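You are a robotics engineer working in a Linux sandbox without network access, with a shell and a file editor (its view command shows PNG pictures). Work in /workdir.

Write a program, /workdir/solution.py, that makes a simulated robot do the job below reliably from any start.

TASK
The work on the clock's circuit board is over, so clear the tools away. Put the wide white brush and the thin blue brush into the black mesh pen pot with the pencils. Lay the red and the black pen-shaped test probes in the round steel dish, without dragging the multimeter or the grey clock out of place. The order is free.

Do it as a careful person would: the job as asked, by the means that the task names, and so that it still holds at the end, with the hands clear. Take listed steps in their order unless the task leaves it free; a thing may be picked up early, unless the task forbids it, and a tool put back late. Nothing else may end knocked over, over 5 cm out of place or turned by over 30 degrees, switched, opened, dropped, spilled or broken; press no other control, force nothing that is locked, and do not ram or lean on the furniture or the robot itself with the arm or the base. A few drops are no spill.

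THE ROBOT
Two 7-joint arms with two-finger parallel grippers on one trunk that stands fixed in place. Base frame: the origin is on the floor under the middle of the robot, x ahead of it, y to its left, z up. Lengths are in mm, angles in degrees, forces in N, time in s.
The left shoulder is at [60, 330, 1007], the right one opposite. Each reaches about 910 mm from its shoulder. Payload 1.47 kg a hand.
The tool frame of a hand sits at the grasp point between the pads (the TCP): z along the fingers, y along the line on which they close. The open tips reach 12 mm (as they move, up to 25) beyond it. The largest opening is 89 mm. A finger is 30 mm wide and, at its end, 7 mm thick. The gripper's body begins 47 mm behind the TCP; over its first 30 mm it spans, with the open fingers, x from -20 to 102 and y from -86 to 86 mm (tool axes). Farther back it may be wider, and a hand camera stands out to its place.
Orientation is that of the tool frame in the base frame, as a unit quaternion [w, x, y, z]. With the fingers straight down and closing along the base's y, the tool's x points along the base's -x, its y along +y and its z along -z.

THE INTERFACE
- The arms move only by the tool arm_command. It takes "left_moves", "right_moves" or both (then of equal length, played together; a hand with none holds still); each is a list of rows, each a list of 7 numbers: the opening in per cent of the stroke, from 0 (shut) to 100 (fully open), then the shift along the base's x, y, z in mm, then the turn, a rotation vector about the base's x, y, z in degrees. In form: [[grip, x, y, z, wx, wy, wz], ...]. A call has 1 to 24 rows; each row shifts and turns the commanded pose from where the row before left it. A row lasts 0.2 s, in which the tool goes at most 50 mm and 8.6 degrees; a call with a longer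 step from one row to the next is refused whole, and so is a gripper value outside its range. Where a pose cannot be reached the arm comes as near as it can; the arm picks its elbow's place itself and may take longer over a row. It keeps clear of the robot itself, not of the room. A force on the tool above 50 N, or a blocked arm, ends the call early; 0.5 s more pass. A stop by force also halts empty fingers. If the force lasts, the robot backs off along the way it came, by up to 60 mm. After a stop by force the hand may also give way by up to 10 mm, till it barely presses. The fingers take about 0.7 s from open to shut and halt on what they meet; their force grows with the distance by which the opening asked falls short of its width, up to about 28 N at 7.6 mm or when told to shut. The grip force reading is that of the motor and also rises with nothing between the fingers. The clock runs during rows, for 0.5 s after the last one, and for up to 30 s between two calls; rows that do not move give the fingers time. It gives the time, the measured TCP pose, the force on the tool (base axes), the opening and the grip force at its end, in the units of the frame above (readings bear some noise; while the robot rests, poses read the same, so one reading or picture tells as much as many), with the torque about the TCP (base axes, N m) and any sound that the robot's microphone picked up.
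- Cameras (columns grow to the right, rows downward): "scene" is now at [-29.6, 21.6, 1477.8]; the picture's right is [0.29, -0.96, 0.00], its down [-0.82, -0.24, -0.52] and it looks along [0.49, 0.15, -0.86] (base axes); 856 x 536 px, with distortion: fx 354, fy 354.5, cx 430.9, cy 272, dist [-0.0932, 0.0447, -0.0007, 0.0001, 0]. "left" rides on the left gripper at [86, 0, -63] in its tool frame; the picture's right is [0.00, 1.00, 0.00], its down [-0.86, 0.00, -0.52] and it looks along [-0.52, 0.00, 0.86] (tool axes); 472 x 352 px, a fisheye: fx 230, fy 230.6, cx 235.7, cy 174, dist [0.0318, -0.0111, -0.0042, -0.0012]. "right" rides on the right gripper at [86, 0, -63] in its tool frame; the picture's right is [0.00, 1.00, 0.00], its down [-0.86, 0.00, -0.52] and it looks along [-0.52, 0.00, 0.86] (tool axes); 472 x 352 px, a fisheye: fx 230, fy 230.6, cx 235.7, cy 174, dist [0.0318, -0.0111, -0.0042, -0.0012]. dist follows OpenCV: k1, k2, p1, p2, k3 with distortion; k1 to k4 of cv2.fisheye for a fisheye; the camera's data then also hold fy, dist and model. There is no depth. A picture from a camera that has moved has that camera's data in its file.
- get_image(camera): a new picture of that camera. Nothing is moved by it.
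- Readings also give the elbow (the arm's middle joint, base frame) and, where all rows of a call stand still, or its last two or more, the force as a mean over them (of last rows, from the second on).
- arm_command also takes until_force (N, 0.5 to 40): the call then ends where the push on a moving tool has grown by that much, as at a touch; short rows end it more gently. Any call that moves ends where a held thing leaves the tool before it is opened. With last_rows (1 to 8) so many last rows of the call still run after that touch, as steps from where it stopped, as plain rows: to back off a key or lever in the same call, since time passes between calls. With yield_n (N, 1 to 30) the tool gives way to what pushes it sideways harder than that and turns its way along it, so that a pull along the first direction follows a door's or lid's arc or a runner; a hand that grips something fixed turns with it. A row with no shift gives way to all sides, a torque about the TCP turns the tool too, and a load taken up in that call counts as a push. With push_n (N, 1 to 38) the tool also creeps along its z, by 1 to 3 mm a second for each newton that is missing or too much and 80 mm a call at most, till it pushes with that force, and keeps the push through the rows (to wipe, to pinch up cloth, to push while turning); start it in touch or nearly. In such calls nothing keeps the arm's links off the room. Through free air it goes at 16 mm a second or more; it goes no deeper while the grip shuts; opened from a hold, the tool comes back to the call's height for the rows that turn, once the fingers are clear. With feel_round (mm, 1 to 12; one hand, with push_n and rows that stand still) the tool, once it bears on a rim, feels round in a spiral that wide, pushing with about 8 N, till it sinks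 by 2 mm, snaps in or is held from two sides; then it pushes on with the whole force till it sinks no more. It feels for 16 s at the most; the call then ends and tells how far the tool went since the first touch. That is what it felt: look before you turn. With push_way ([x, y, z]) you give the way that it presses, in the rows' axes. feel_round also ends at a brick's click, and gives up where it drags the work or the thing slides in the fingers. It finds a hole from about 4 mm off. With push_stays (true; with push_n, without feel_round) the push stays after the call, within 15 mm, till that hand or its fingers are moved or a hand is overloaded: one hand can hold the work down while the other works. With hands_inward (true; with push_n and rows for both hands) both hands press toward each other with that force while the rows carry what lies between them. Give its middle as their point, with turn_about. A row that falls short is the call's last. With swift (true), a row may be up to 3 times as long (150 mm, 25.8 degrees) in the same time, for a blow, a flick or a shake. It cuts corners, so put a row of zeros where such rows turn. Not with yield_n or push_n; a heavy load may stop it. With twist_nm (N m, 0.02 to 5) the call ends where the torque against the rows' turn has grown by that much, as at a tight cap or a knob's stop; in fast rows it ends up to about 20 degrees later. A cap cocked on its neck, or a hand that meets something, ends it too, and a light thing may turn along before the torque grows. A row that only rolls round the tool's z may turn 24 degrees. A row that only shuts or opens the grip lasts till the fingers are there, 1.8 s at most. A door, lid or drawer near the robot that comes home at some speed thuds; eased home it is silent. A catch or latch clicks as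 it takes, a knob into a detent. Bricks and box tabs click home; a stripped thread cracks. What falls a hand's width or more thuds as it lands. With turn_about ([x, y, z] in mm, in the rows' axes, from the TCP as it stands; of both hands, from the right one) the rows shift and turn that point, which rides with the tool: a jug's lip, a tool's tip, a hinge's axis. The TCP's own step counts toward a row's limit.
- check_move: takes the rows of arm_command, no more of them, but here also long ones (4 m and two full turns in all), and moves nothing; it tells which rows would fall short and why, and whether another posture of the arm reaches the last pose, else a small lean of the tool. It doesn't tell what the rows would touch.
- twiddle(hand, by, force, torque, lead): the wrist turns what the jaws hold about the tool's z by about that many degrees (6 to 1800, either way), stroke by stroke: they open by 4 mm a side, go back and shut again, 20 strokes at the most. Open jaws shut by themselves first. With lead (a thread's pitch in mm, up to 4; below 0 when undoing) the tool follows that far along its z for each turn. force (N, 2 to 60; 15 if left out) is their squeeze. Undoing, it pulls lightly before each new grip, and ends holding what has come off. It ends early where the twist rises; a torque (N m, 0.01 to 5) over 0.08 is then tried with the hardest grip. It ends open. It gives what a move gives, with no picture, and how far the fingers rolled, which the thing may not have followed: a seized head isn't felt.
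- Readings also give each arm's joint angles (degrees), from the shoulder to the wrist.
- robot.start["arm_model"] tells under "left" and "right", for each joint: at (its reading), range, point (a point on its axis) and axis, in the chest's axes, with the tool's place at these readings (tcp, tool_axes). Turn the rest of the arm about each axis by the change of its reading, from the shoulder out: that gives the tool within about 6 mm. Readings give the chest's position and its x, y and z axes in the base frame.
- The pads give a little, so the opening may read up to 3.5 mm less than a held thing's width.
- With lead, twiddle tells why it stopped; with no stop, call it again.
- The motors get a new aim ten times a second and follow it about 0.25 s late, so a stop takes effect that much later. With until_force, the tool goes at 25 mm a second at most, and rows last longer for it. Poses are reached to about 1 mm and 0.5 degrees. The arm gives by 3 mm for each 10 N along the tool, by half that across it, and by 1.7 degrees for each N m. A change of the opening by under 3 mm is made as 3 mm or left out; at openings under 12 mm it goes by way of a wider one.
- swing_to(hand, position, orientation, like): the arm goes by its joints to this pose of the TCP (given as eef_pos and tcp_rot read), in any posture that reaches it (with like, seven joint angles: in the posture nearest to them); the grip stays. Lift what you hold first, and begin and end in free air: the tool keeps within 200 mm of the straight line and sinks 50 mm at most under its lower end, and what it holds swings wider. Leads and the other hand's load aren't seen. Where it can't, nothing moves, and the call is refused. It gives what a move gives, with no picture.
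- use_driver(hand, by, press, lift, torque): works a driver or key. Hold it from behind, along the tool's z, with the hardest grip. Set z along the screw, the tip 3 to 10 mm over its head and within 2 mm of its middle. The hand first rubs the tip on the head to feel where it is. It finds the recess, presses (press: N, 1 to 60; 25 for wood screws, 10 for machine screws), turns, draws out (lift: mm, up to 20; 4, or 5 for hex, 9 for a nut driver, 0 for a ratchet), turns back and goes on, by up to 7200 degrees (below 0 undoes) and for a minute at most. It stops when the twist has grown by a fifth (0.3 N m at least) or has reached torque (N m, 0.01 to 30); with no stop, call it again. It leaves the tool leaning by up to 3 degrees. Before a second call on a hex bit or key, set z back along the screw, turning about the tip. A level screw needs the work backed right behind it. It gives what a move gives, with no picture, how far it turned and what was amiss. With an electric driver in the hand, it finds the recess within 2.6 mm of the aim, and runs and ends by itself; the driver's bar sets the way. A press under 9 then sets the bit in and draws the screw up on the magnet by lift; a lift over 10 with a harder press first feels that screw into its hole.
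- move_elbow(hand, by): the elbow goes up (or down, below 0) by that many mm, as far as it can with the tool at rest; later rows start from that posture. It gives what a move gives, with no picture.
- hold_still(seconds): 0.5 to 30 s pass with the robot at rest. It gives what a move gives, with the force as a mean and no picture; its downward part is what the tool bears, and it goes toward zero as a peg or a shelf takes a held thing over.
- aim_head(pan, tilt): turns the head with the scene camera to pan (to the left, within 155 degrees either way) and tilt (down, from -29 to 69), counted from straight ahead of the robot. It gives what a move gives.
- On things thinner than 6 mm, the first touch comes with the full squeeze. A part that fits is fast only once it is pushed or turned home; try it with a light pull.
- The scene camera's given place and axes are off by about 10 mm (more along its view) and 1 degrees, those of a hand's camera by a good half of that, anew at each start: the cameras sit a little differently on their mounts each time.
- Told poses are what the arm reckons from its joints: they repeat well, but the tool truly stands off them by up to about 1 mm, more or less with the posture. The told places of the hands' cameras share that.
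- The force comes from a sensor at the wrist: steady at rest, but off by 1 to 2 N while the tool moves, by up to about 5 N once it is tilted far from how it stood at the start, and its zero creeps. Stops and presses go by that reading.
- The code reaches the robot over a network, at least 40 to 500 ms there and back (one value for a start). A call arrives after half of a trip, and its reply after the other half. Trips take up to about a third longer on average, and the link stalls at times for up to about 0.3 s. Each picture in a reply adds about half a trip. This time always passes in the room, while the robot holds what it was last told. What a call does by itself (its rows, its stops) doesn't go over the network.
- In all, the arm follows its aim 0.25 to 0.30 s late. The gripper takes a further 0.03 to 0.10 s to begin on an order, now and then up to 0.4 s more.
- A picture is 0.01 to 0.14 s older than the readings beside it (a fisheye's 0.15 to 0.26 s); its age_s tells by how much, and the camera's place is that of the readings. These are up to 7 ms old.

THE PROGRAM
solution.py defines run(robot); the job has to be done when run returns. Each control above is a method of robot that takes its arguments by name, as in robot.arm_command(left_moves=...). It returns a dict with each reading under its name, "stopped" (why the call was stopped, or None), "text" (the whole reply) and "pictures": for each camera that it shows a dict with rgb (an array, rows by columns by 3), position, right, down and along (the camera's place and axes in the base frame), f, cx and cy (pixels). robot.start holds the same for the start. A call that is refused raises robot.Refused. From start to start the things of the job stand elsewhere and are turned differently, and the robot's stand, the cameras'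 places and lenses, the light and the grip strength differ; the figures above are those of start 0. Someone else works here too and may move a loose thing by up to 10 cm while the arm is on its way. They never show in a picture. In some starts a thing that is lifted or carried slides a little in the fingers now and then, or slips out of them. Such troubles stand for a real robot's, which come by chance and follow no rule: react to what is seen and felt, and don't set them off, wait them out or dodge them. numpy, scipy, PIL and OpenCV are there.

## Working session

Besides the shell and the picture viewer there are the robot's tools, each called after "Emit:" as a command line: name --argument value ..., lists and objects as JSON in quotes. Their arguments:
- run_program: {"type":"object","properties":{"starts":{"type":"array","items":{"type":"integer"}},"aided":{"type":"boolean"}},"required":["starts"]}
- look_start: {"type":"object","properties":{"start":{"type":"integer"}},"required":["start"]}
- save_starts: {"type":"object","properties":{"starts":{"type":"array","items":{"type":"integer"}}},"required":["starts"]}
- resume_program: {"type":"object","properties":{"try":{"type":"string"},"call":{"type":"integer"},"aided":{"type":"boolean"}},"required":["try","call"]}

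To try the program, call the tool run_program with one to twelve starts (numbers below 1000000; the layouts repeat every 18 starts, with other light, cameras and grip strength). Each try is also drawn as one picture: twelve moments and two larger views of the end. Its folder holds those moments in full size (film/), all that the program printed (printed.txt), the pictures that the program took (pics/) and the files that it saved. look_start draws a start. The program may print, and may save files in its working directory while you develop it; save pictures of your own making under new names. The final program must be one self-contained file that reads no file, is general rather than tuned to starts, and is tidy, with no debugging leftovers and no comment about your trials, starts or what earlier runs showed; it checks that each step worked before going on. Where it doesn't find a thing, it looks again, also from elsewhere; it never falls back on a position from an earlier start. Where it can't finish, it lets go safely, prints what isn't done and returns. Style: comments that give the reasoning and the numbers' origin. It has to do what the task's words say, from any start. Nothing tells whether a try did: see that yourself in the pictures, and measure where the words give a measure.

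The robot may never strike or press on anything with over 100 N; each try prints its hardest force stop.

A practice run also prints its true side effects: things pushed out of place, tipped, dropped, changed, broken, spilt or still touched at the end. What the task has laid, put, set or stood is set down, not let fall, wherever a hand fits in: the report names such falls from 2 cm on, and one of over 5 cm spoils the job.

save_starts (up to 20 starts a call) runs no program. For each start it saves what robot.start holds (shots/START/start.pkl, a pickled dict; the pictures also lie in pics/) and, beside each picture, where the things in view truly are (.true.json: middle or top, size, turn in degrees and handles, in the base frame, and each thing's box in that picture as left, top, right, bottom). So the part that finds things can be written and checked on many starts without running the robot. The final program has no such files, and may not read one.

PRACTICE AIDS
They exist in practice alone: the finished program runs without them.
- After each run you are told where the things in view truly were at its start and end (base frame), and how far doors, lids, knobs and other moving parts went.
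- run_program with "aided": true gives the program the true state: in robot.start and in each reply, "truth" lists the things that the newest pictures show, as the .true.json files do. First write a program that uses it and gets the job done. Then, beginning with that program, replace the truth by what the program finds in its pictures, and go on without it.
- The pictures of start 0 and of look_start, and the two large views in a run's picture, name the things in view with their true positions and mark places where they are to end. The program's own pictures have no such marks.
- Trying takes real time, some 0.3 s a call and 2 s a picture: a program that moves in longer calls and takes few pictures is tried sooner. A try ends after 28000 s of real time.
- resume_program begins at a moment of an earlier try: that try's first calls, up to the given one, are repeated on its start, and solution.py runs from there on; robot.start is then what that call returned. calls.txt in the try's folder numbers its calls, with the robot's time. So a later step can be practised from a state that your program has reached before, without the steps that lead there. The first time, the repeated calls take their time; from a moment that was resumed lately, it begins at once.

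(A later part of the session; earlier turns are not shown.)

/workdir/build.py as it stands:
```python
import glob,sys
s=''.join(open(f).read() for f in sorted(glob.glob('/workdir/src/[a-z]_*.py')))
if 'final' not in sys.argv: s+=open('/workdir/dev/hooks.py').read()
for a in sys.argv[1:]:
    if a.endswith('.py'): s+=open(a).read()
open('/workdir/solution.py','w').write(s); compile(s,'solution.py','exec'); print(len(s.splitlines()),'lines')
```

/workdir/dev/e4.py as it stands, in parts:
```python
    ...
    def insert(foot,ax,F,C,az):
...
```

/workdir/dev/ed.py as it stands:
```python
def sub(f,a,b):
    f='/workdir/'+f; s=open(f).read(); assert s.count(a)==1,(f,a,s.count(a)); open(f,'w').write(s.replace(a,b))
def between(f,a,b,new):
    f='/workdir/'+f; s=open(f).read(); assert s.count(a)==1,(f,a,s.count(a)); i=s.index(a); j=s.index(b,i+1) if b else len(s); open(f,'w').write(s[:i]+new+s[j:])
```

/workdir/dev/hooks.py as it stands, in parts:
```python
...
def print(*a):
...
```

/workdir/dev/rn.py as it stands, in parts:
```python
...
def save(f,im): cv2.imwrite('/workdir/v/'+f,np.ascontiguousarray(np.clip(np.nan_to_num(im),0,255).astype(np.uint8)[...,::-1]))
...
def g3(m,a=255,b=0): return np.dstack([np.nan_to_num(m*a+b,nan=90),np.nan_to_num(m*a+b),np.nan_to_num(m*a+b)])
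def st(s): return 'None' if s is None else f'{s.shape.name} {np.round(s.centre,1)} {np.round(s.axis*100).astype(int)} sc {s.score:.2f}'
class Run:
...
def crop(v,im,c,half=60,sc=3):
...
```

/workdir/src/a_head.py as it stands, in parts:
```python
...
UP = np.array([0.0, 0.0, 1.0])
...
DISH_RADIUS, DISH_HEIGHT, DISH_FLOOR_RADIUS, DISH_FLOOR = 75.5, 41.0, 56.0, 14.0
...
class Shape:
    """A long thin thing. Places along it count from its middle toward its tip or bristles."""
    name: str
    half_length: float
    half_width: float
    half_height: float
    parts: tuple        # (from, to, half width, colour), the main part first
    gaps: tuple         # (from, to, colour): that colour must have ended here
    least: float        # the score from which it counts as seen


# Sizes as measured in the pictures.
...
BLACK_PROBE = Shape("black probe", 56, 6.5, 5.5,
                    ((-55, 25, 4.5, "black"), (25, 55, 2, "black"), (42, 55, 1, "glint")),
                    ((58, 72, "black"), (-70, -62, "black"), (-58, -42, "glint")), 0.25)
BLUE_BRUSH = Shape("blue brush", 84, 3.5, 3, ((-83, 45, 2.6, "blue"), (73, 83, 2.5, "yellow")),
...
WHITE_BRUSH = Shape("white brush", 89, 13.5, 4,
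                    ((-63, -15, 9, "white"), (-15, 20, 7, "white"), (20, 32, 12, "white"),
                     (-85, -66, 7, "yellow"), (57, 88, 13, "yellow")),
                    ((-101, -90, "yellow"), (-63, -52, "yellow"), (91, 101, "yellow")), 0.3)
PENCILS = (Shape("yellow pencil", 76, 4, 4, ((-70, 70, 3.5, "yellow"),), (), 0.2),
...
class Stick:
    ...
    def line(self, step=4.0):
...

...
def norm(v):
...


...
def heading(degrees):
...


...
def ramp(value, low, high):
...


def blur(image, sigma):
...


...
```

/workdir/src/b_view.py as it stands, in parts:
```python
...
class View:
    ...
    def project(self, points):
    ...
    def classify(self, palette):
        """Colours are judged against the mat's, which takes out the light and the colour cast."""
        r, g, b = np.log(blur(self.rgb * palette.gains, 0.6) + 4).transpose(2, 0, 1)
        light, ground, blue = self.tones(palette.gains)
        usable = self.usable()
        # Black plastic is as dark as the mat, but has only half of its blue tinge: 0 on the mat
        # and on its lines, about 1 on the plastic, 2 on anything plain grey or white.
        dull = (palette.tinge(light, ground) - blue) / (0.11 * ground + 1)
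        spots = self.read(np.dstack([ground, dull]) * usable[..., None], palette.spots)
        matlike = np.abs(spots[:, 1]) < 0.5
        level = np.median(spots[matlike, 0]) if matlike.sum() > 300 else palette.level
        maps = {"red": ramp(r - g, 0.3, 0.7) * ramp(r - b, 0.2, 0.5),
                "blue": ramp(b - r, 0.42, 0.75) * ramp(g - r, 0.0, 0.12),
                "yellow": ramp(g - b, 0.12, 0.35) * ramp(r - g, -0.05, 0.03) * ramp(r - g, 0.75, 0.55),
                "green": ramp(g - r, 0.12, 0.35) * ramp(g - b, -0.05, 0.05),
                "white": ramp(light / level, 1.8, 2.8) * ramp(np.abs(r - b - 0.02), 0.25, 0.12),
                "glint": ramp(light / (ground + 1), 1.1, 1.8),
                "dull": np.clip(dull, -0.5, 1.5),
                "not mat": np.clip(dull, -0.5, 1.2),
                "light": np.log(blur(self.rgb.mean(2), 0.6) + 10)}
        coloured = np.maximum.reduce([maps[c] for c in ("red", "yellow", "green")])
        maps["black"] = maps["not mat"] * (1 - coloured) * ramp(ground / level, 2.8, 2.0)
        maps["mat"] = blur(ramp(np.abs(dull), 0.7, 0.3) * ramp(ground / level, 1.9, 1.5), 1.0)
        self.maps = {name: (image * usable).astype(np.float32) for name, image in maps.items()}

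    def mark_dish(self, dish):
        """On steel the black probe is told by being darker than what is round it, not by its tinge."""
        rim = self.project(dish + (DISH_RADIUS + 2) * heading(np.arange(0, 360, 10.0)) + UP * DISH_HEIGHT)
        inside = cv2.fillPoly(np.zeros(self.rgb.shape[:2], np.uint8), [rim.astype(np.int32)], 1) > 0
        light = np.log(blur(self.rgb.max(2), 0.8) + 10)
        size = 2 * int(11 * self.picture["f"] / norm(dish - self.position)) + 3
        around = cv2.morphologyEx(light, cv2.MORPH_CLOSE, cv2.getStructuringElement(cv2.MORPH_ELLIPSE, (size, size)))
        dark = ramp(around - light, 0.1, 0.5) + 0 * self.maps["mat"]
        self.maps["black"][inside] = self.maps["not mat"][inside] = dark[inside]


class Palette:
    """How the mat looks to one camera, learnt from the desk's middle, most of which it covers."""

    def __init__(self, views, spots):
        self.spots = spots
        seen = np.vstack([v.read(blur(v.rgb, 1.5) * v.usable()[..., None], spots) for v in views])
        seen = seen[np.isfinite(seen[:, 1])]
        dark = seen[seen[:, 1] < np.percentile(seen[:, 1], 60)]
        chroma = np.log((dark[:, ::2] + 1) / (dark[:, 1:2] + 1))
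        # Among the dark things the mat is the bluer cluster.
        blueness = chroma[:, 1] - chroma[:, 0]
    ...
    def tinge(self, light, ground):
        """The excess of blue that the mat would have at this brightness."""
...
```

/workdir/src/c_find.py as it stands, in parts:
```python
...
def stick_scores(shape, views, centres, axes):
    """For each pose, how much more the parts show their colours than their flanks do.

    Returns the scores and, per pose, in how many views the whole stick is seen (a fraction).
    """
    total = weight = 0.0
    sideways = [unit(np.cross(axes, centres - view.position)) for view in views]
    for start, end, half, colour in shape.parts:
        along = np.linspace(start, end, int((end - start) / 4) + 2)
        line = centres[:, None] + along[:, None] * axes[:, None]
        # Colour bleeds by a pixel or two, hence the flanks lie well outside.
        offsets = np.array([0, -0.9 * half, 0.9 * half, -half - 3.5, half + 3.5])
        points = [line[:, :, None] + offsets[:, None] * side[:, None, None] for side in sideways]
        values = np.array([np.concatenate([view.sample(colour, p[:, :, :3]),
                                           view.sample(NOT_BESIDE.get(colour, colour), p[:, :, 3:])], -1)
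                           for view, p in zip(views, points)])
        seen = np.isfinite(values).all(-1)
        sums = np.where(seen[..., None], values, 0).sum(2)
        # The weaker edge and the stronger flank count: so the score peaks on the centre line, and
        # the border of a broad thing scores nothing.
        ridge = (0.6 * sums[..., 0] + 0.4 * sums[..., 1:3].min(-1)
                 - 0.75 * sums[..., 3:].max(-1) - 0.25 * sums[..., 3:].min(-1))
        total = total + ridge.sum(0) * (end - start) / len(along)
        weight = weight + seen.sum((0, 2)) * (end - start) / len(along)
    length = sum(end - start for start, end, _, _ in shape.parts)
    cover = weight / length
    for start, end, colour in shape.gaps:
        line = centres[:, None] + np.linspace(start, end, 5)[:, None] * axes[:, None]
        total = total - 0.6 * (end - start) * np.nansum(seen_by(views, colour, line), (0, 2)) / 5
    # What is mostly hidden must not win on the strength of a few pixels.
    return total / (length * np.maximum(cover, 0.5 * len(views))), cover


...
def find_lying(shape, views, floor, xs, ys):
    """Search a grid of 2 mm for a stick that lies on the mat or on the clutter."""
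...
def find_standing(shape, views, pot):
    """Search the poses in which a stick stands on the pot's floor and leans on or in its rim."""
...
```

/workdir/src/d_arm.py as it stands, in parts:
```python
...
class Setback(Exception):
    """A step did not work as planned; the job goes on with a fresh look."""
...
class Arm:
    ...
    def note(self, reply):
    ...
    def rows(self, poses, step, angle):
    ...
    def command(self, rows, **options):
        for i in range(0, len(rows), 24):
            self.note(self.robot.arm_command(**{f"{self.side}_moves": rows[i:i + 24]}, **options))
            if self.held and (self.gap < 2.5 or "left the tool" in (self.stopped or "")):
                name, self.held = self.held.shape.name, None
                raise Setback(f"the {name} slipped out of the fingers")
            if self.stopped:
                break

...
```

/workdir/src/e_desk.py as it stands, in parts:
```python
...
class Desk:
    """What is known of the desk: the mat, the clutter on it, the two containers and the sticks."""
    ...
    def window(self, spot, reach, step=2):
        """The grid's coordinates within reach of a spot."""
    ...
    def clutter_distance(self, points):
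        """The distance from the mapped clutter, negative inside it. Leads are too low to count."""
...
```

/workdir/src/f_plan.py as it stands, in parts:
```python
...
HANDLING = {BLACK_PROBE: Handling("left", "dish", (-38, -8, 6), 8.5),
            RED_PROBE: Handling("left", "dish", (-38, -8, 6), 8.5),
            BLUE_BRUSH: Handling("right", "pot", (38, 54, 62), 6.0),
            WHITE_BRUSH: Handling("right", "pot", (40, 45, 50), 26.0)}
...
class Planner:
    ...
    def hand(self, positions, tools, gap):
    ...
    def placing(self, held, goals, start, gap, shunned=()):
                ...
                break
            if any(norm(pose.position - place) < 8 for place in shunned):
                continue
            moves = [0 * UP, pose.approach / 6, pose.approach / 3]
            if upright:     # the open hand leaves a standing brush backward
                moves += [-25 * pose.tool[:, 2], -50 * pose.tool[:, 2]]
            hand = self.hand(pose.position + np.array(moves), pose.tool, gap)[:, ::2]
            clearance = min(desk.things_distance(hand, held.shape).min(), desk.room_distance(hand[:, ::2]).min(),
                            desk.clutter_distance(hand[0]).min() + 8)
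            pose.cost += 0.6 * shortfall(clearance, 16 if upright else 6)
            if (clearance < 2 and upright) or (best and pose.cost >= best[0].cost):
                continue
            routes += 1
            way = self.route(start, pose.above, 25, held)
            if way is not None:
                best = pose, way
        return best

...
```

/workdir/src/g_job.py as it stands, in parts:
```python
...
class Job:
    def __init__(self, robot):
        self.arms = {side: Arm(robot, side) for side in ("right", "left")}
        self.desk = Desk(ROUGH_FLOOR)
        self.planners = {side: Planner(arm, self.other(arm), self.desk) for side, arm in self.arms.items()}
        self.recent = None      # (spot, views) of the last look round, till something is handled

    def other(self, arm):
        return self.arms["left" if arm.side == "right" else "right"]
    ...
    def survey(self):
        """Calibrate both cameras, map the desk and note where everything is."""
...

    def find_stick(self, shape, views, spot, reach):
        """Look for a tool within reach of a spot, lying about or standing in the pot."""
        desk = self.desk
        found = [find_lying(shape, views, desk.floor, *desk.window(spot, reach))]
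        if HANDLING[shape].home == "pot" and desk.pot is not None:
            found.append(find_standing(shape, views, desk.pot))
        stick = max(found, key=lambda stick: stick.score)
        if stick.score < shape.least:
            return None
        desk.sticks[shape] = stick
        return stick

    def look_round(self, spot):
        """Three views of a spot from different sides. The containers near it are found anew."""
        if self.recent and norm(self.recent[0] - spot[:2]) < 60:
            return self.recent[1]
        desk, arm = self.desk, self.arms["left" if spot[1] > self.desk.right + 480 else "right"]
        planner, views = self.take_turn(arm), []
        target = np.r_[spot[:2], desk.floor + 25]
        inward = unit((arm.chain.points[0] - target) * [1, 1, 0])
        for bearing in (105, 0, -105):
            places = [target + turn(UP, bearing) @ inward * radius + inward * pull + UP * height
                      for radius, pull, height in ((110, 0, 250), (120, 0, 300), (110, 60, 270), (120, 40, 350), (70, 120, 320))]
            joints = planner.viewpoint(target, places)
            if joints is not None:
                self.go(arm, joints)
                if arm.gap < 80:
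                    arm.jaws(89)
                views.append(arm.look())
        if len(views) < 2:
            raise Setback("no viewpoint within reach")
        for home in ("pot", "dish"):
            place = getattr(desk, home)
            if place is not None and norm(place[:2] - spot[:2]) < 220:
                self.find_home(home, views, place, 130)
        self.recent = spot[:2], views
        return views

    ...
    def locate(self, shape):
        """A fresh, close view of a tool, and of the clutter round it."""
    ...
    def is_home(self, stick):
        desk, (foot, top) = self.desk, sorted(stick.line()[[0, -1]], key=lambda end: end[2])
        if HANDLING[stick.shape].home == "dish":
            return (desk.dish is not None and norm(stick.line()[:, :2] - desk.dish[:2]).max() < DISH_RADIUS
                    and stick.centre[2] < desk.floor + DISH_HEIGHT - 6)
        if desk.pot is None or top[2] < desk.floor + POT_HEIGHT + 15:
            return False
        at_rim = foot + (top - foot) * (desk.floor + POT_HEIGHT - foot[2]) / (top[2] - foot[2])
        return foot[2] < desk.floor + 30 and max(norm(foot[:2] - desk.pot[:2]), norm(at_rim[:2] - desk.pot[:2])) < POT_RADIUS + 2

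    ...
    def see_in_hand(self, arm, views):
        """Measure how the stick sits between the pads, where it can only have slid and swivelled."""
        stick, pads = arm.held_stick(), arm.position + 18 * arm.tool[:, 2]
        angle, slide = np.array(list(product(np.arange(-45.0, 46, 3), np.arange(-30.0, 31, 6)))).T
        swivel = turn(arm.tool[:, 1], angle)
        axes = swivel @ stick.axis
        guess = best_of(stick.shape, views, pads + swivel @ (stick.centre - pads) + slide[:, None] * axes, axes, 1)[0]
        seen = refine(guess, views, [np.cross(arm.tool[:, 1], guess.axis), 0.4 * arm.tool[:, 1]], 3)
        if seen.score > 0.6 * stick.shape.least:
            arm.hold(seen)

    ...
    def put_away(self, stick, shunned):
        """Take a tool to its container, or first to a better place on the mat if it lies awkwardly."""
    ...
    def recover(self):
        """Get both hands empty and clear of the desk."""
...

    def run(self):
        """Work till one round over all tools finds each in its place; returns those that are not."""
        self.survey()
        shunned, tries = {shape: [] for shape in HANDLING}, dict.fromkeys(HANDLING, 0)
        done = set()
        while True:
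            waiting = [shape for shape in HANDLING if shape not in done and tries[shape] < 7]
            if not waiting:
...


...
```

View /workdir/v/a.png

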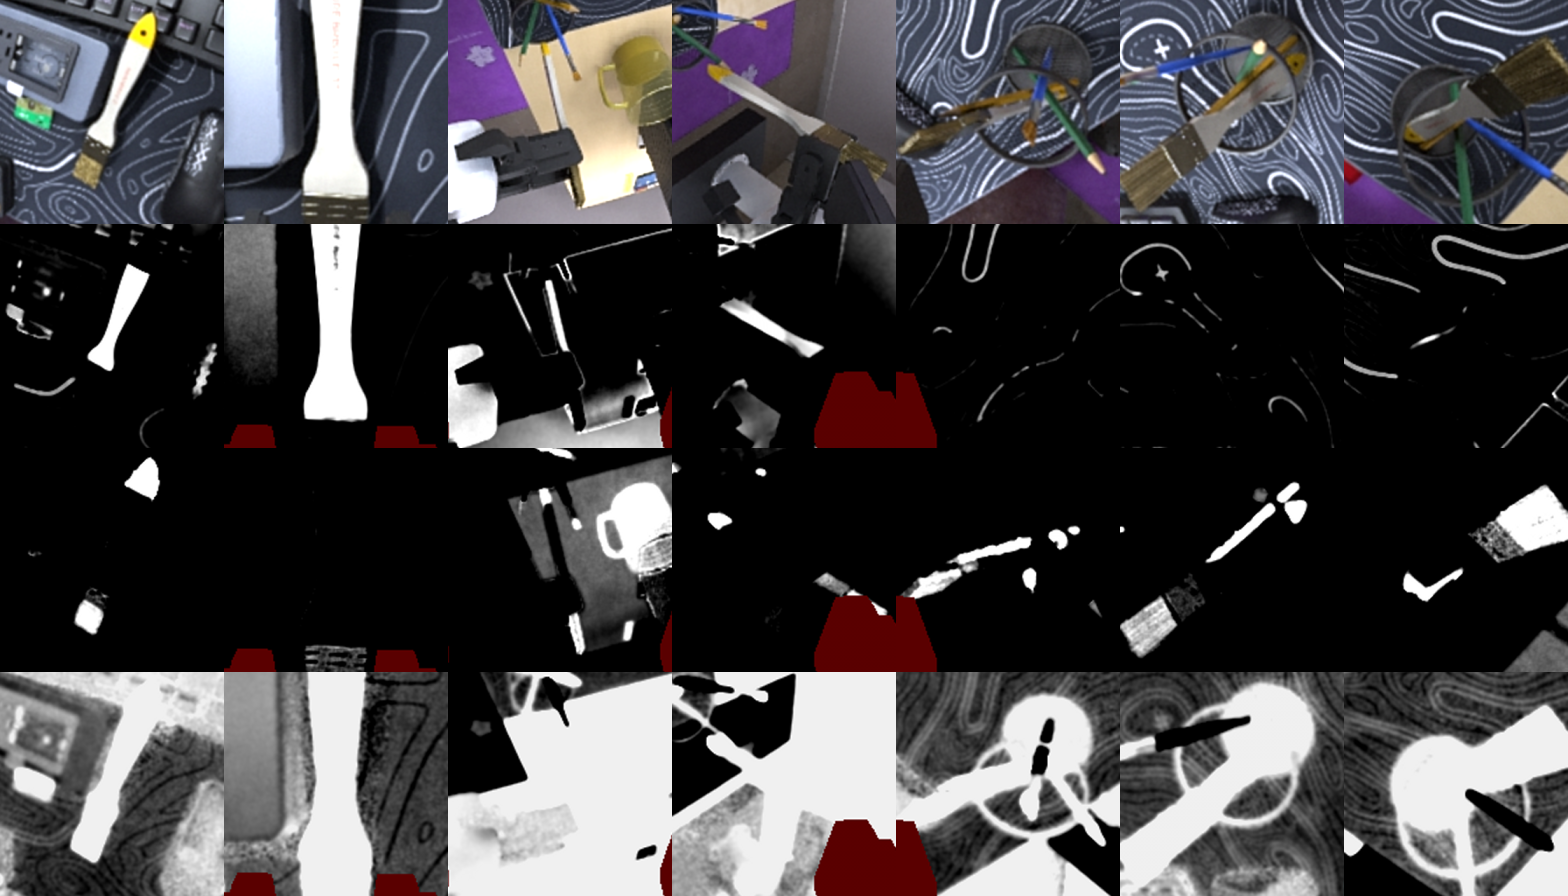

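```bash
cd /workdir && tail -3 runs/008_start0/log.txt | cut -c1-200; python - <<'E'
import sys; sys.path.insert(0,'dev')
from ed import *
sub('src/b_view.py','''"white": ramp(light / level, 1.8, 2.8) * ramp(np.abs(r - b - 0.02), 0.25, 0.12),''',
 '''"white": (ramp(light / level, 1.0, 1.8) * ramp(np.abs(r - b - 0.08), 0.3, 0.18)
                          * np.maximum(ramp(dull, 0.8, 1.4), ramp(light / level, 2.8, 3.4))),''')
sub('src/a_head.py','''    least: float        # the score from which it counts as seen
''','''    least: float        # the score from which it counts as seen
    telling: tuple = ()     # the parts without which something else may pass for it
''')
sub('src/a_head.py','''(91, 101, "yellow")), 0.3)''','''(91, 101, "yellow")), 0.25, (4,))''')
sub('src/c_find.py','''    total = weight = 0.0
    sideways''','''    total, weight, trust = 0.0, 0.0, 1.0
    sideways''')
sub('src/c_find.py','''    for start, end, half, colour in shape.parts:
        along = np.linspace(start''','''    for part, (start, end, half, colour) in enumerate(shape.parts):
        along = np.linspace(start''')
sub('src/c_find.py','''        weight = weight + seen.sum((0, 2)) * (end - start) / len(along)
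''','''        weight = weight + seen.sum((0, 2)) * (end - start) / len(along)
        if part in shape.telling:
            trust = trust * (0.4 + 0.6 * ramp((ridge.sum(0) + 0.3) / (seen.sum((0, 2)) + 1), 0, 0.3))
''')
sub('src/c_find.py',"return total / (length * np.maximum(cover, 0.5 * len(views))), cover","return trust * total / (length * np.maximum(cover, 0.5 * len(views))), cover")
E
cat > dev/u2.py <<'E'
from rn import *
R=Run('008'); pot=np.array([535,-165,R.floor]); d=Desk(R.floor)
for ids,spot in (((42,43,44),(630,100)),((51,52,53),(540,-160)),((54,55,56),(640,-170)),((57,58,59),(640,0)),((60,61,62),(640,250)),((63,64,65),(460,215)),((66,67,68),(640,460)),((39,40,41),(540,-160))):
    V=[R.v(i) for i in ids]; print(ids,np.mean([v.position for v in V],0))
    print('  ',st(find_lying(WHITE_BRUSH,V,R.floor,*d.window(spot,250))),'|',st(find_standing(WHITE_BRUSH,V,pot)))
dish=np.array([572,444,R.floor])
for ids in ((12,13,14),(6,7,8,9,10,11),(18,19,20),(21,22,23),(27,28,29)):
    V=[R.v(i) for i in ids]
    for v in V: v.mark_dish(dish)
    print(ids,st(find_lying(BLACK_PROBE,V,R.floor,*d.window(dish,70))))
ims=[]
for i in (13,18,19,20,27,28):
    v=R.v(i); v.mark_dish(dish); ims.append(np.vstack([crop(v,x,dish+[0,0,20],75,2) for x in (v.rgb*1.4,g3(v.maps['black']),g3(v.maps['glint']))]))
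save('a.png',cv2.resize(np.hstack(ims),None,fx=.8,fy=.8,interpolation=cv2.INTER_AREA))
E
cd dev && python u2.py
```

```text
  728 find_stick None white brush (2s)
  733 PRINT Not done: the white brush is not in the pot.
  733 END real 1023
(42, 43, 44) [ 618.28   92.47 1024.37]
   white brush [631.8 106.2 776.1] [-96  15 -22] sc 0.74 | white brush [ 515.  -161.8  818.9] [12 44 89] sc 0.05
(51, 52, 53) [ 531.61 -193.67 1023.83]
   white brush [588.9  18.7 781. ] [-96  -7  27] sc 0.18 | white brush [ 543.5 -149.5  835.7] [50  8 86] sc 0.31
(54, 55, 56) [ 623.93 -181.31 1024.21]
   white brush [600.2  -0.7 797. ] [-87 -20  45] sc 0.21 | white brush [ 545.8 -149.9  834.8] [50  3 86] sc 0.35
(57, 58, 59) [ 626.39   27.32 1024.36]
   white brush [ 512.4 -234.2  756.6] [-12  99   0] sc 0.16 | white brush [ 544.8 -148.7  835. ] [49  7 87] sc 0.48
(60, 61, 62) [ 623.18  256.36 1027.89]
   white brush [712.5 358.3 804.1] [-2 99 10] sc 0.21 | white brush [ 513.3 -181.8  834.2] [ -4 -42  91] sc 0.00
(63, 64, 65) [ 442.75  221.35 1027.78]
   white brush [586.1 382.4 797. ] [ 98 -11  18] sc 0.17 | white brush [ 547.7 -166.   832. ] [ 52 -15  84] sc 0.26
(66, 67, 68) [ 621.49  462.82 1027.6 ]
   white brush [454.5 216.2 789.1] [-96  -7  27] sc 0.35 | white brush [ 568.7 -163.   842.6] [  0  -1 100] sc 0.00
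(39, 40, 41) [ 532.41 -195.7  1023.44]
   white brush [628.1 103.6 777.3] [-95  21 -23] sc 0.57 | white brush [ 510.1 -183.7  844.7] [-35 -16  92] sc 0.20
(12, 13, 14) black probe [499.1 481.5 796.8] [76 65 -5] sc 0.25
(6, 7, 8, 9, 10, 11) black probe [535.8 501.  768.9] [-93 -31 -19] sc 0.17
(18, 19, 20) black probe [569.9 428.5 774.2] [-89 -44  12] sc 0.41
(21, 22, 23) black probe [576.9 428.5 771.2] [-80 -58  14] sc 0.41
(27, 28, 29) black probe [569.3 435.4 781.9] [-87 -50  -2] sc 0.33
```

View /workdir/v/a.png

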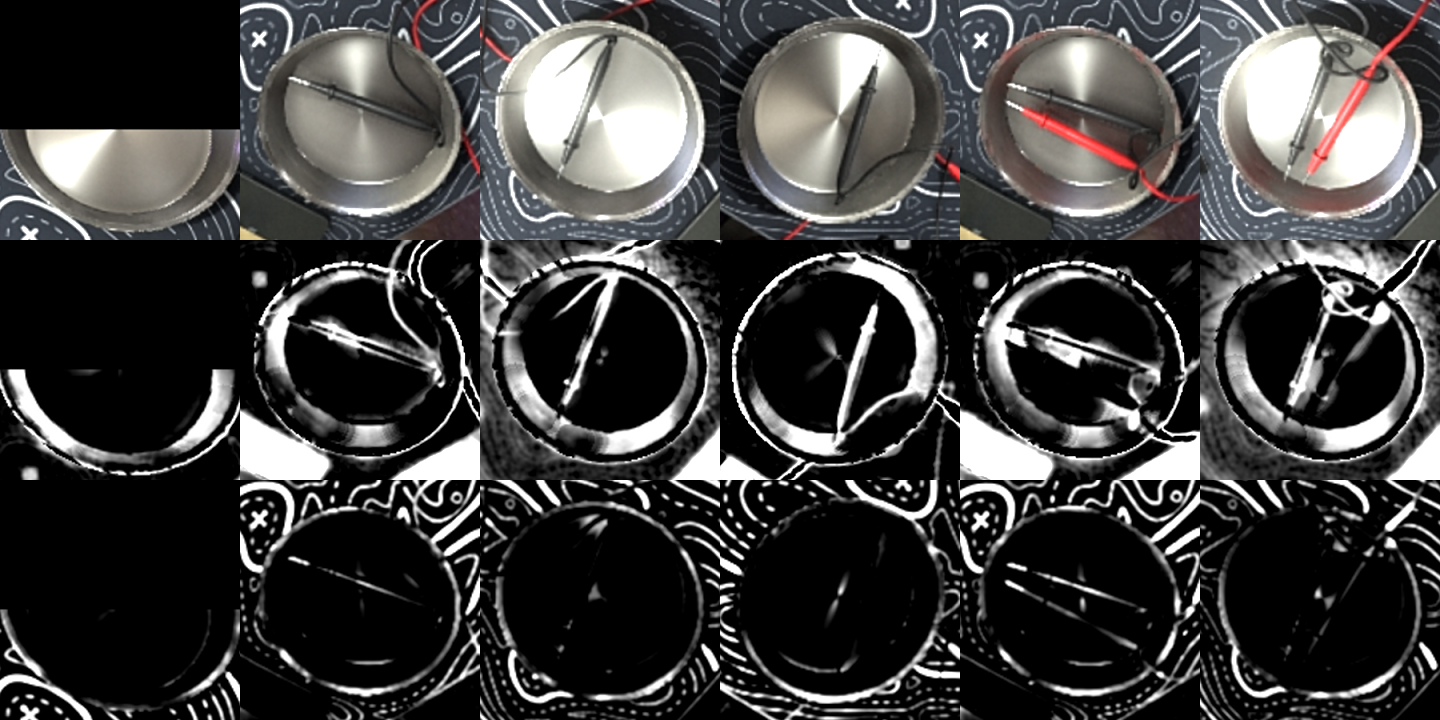

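```bash
cd /workdir && python - <<'E'
import sys; sys.path.insert(0,'dev')
from ed import *
between('src/b_view.py','    def mark_dish','\n\nclass Palette','''    def disc(self, centre, radius):
        """The pixels that a level disc covers."""
        outline = self.project(centre + radius * heading(np.arange(0, 360, 10.0)))
        return cv2.fillPoly(np.zeros(self.rgb.shape[:2], np.uint8), [outline.astype(np.int32)], 1) > 0

    def mark_dish(self, dish):
        """On steel the black probe is told by being darker than what is round it, not by its tinge.

        The dish's wall is a dark band itself, so nothing is concluded there.
        """
        light = np.log(blur(self.rgb.max(2), 0.8) + 10)
        size = 2 * int(11 * self.picture["f"] / norm(dish - self.position)) + 3
        # Opening takes the highlight off the probe, closing then takes the probe off the steel.
        light = cv2.morphologyEx(light, cv2.MORPH_OPEN, np.ones((5, 5)))
        steel = cv2.morphologyEx(light, cv2.MORPH_CLOSE, cv2.getStructuringElement(cv2.MORPH_ELLIPSE, (size, size)))
        dark = ramp(steel - light, 0.08, 0.4) * (1 - self.maps["red"])
        floor = self.disc(dish + UP * DISH_FLOOR, DISH_FLOOR_RADIUS - 2)
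        opening = self.disc(dish + UP * DISH_HEIGHT, DISH_RADIUS - 3)
        whole = self.disc(dish + UP * DISH_HEIGHT, DISH_RADIUS + 3) | self.disc(dish, DISH_FLOOR_RADIUS + 6)
        for colour in ("black", "not mat"):
            self.maps[colour][whole] = np.where(floor & opening, dark, np.nan)[whole]
''')
sub('src/a_head.py','''(91, 101, "yellow")), 0.25, (4,))''','''(91, 101, "yellow")), 0.42, (4,))''')
between('src/g_job.py','''        found = [find_lying(''','''        desk.sticks[shape] = stick
        return stick''','''        found = [(find_lying(shape, views, desk.floor, *desk.window(spot, reach)), shape.least)]
        if HANDLING[shape].home == "pot" and desk.pot is not None:
            # In the pot about half of it is hidden by the mesh and the pencils.
            found.append((find_standing(shape, views, desk.pot), 0.55 * shape.least))
        found = [stick for stick, least in found if stick.score > least]
        if not found:
            return None
        stick = max(found, key=lambda stick: stick.score)
''')
sub('src/g_job.py','''            return (desk.dish is not None and norm(stick.line()[:, :2] - desk.dish[:2]).max() < DISH_RADIUS
                    and stick.centre[2] < desk.floor + DISH_HEIGHT - 6)''','''            return (desk.dish is not None and norm(stick.centre[:2] - desk.dish[:2]) < 42
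                    and stick.centre[2] < desk.floor + DISH_HEIGHT - 4)''')
sub('src/g_job.py','if seen.score > 0.6 * stick.shape.least:','if seen.score > 0.5 * stick.shape.least:')
sub('src/f_plan.py','''                            desk.clutter_distance(hand[0]).min() + 8)
''','''                            desk.clutter_distance(hand[0]).min() + 8, hand[..., 2].min() - desk.floor + 8 * (not upright))
''')
sub('src/d_arm.py','''            self.note(self.robot.arm_command(**{f"{self.side}_moves": rows[i:i + 24]}, **options))
''','''            try:
                self.note(self.robot.arm_command(**{f"{self.side}_moves": rows[i:i + 24]}, **options))
            except self.robot.Refused as refusal:
                raise Setback(f"the robot refused a move: {refusal}")
''')
between('src/g_job.py','    def run(self):',None,'''    def attempt(self, step, *arguments):
        """Do a step; if it fails, say why and get the hands free."""
        try:
            return step(*arguments)
        except Setback as setback:
            print(f"Setback: {setback}.")
        try:
            self.recover()
        except Setback as setback:
            print(f"Setback: {setback}.")

    def attend_to(self, shape, shunned):
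        """Look where a tool is, and handle it unless it is in its place; tells whether it was seen."""
        stick = self.locate(shape)
        if stick and self.is_home(stick):
            self.done.add(shape)
        elif stick:
            # Whatever shares its container may be disturbed, and is looked at again afterwards.
            self.done -= {other for other in HANDLING if HANDLING[other].home == HANDLING[shape].home}
            self.put_away(stick, shunned)
        return stick is not None

    def work(self):
        """Go on till every tool has been seen in its place, or has had its share of attempts."""
        self.survey()
        shunned, attempts = {shape: [] for shape in HANDLING}, dict.fromkeys(HANDLING, 9)
        while waiting := [shape for shape in HANDLING if shape not in self.done and attempts[shape] > 0]:
            shape = waiting[0]
            seen = self.attempt(self.attend_to, shape, shunned[shape])
            # A search of the whole mat that found nothing is made twice at the most.
            attempts[shape] -= 0 if shape in self.done else 5 if seen is False else 1


def run(robot):
    job = Job(robot)
    job.attempt(job.work)
    for arm in job.arms.values():
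        job.attempt(job.rest, arm)
    for shape, handling in HANDLING.items():
        if shape not in job.done:
            print(f"Not done: the {shape.name} is not in the {handling.home}.")
''')
sub('src/g_job.py','''till something is handled
''','''till something is handled
        self.done = set()       # the tools that have been seen in their places
''')
E
cd dev && python u2.py | tail -5; cd .. ; python build.py
```

```text
(12, 13, 14) black probe [655.5 381.8 758.1] [77 64  0] sc 0.29
(6, 7, 8, 9, 10, 11) black probe [600.9 428.4 775.1] [ 94 -28 -19] sc 0.05
(18, 19, 20) black probe [585.1 435.5 770.3] [89 45  7] sc 0.56
(21, 22, 23) black probe [588.1 436.9 767.5] [88 47 12] sc 0.58
(27, 28, 29) black probe [583.5 439.7 772.7] [88 47  2] sc 0.45
1517 lines
```

View /workdir/v/a.png

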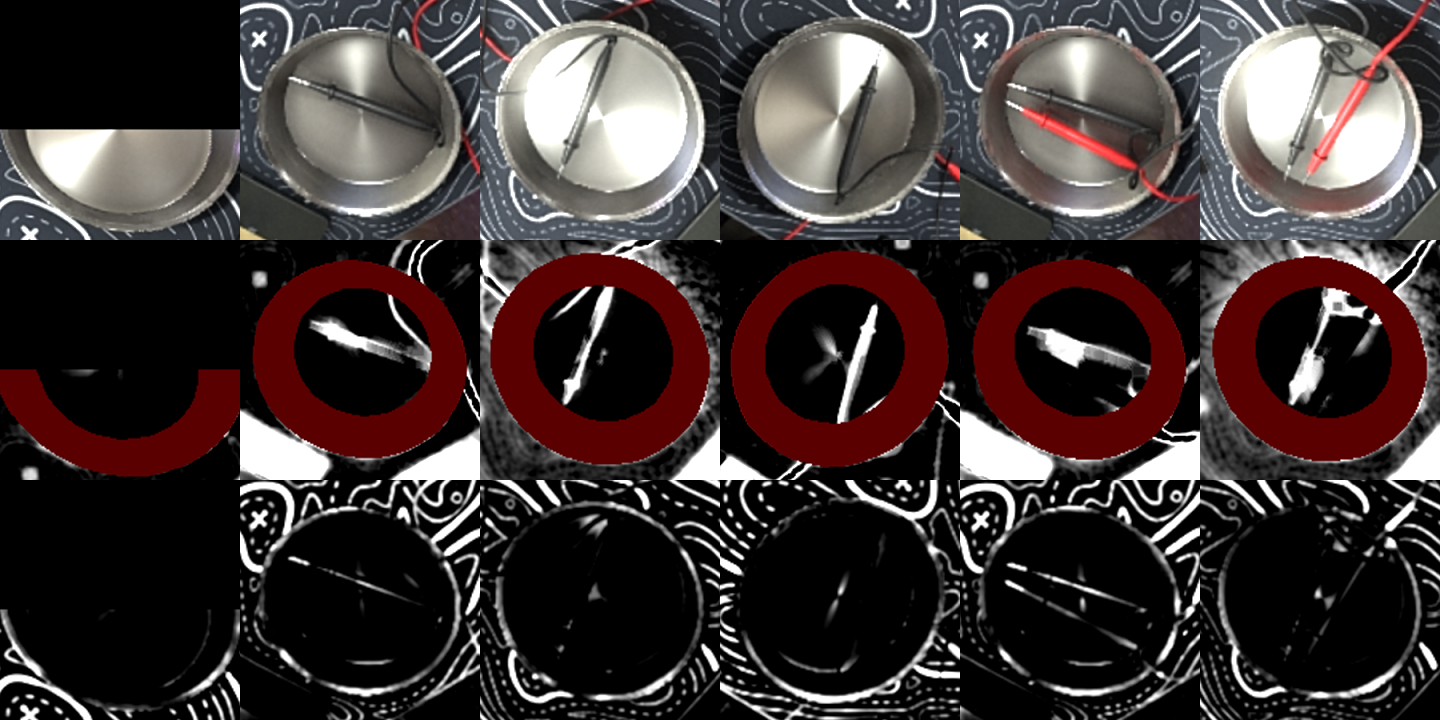

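```bash
cd /workdir && python - <<'E'
import sys; sys.path.insert(0,'dev')
from ed import *
between('src/g_job.py','''    def find_stick(''','''    def look_round''','''    def find_stick(self, shape, views, spot, reach):
        """Look for a tool within reach of a spot, and in its container."""
        desk, home = self.desk, HANDLING[shape].home
        found = [find_lying(shape, views, desk.floor, *desk.window(spot, reach))]
        if getattr(desk, home) is not None:
            inside = (find_standing(shape, views, desk.pot) if home == "pot"
                      else find_lying(shape, views, desk.floor, *desk.window(desk.dish, 40)))
            # Mesh and pencils hide much of what is in the pot, and steel gives less contrast than the mat.
            inside.score /= (0.55 if home == "pot" else 0.75) if self.is_home(inside) else 1
            found.append(inside)
        stick = max(found, key=lambda stick: stick.score)
        if stick.score < shape.least:
            return None
        desk.sticks[shape] = stick
        return stick

''')
sub('src/a_head.py','(-58, -42, "glint")), 0.25)','(-58, -42, "glint")), 0.36)')
E
python build.py
```

```text
1519 lines
```

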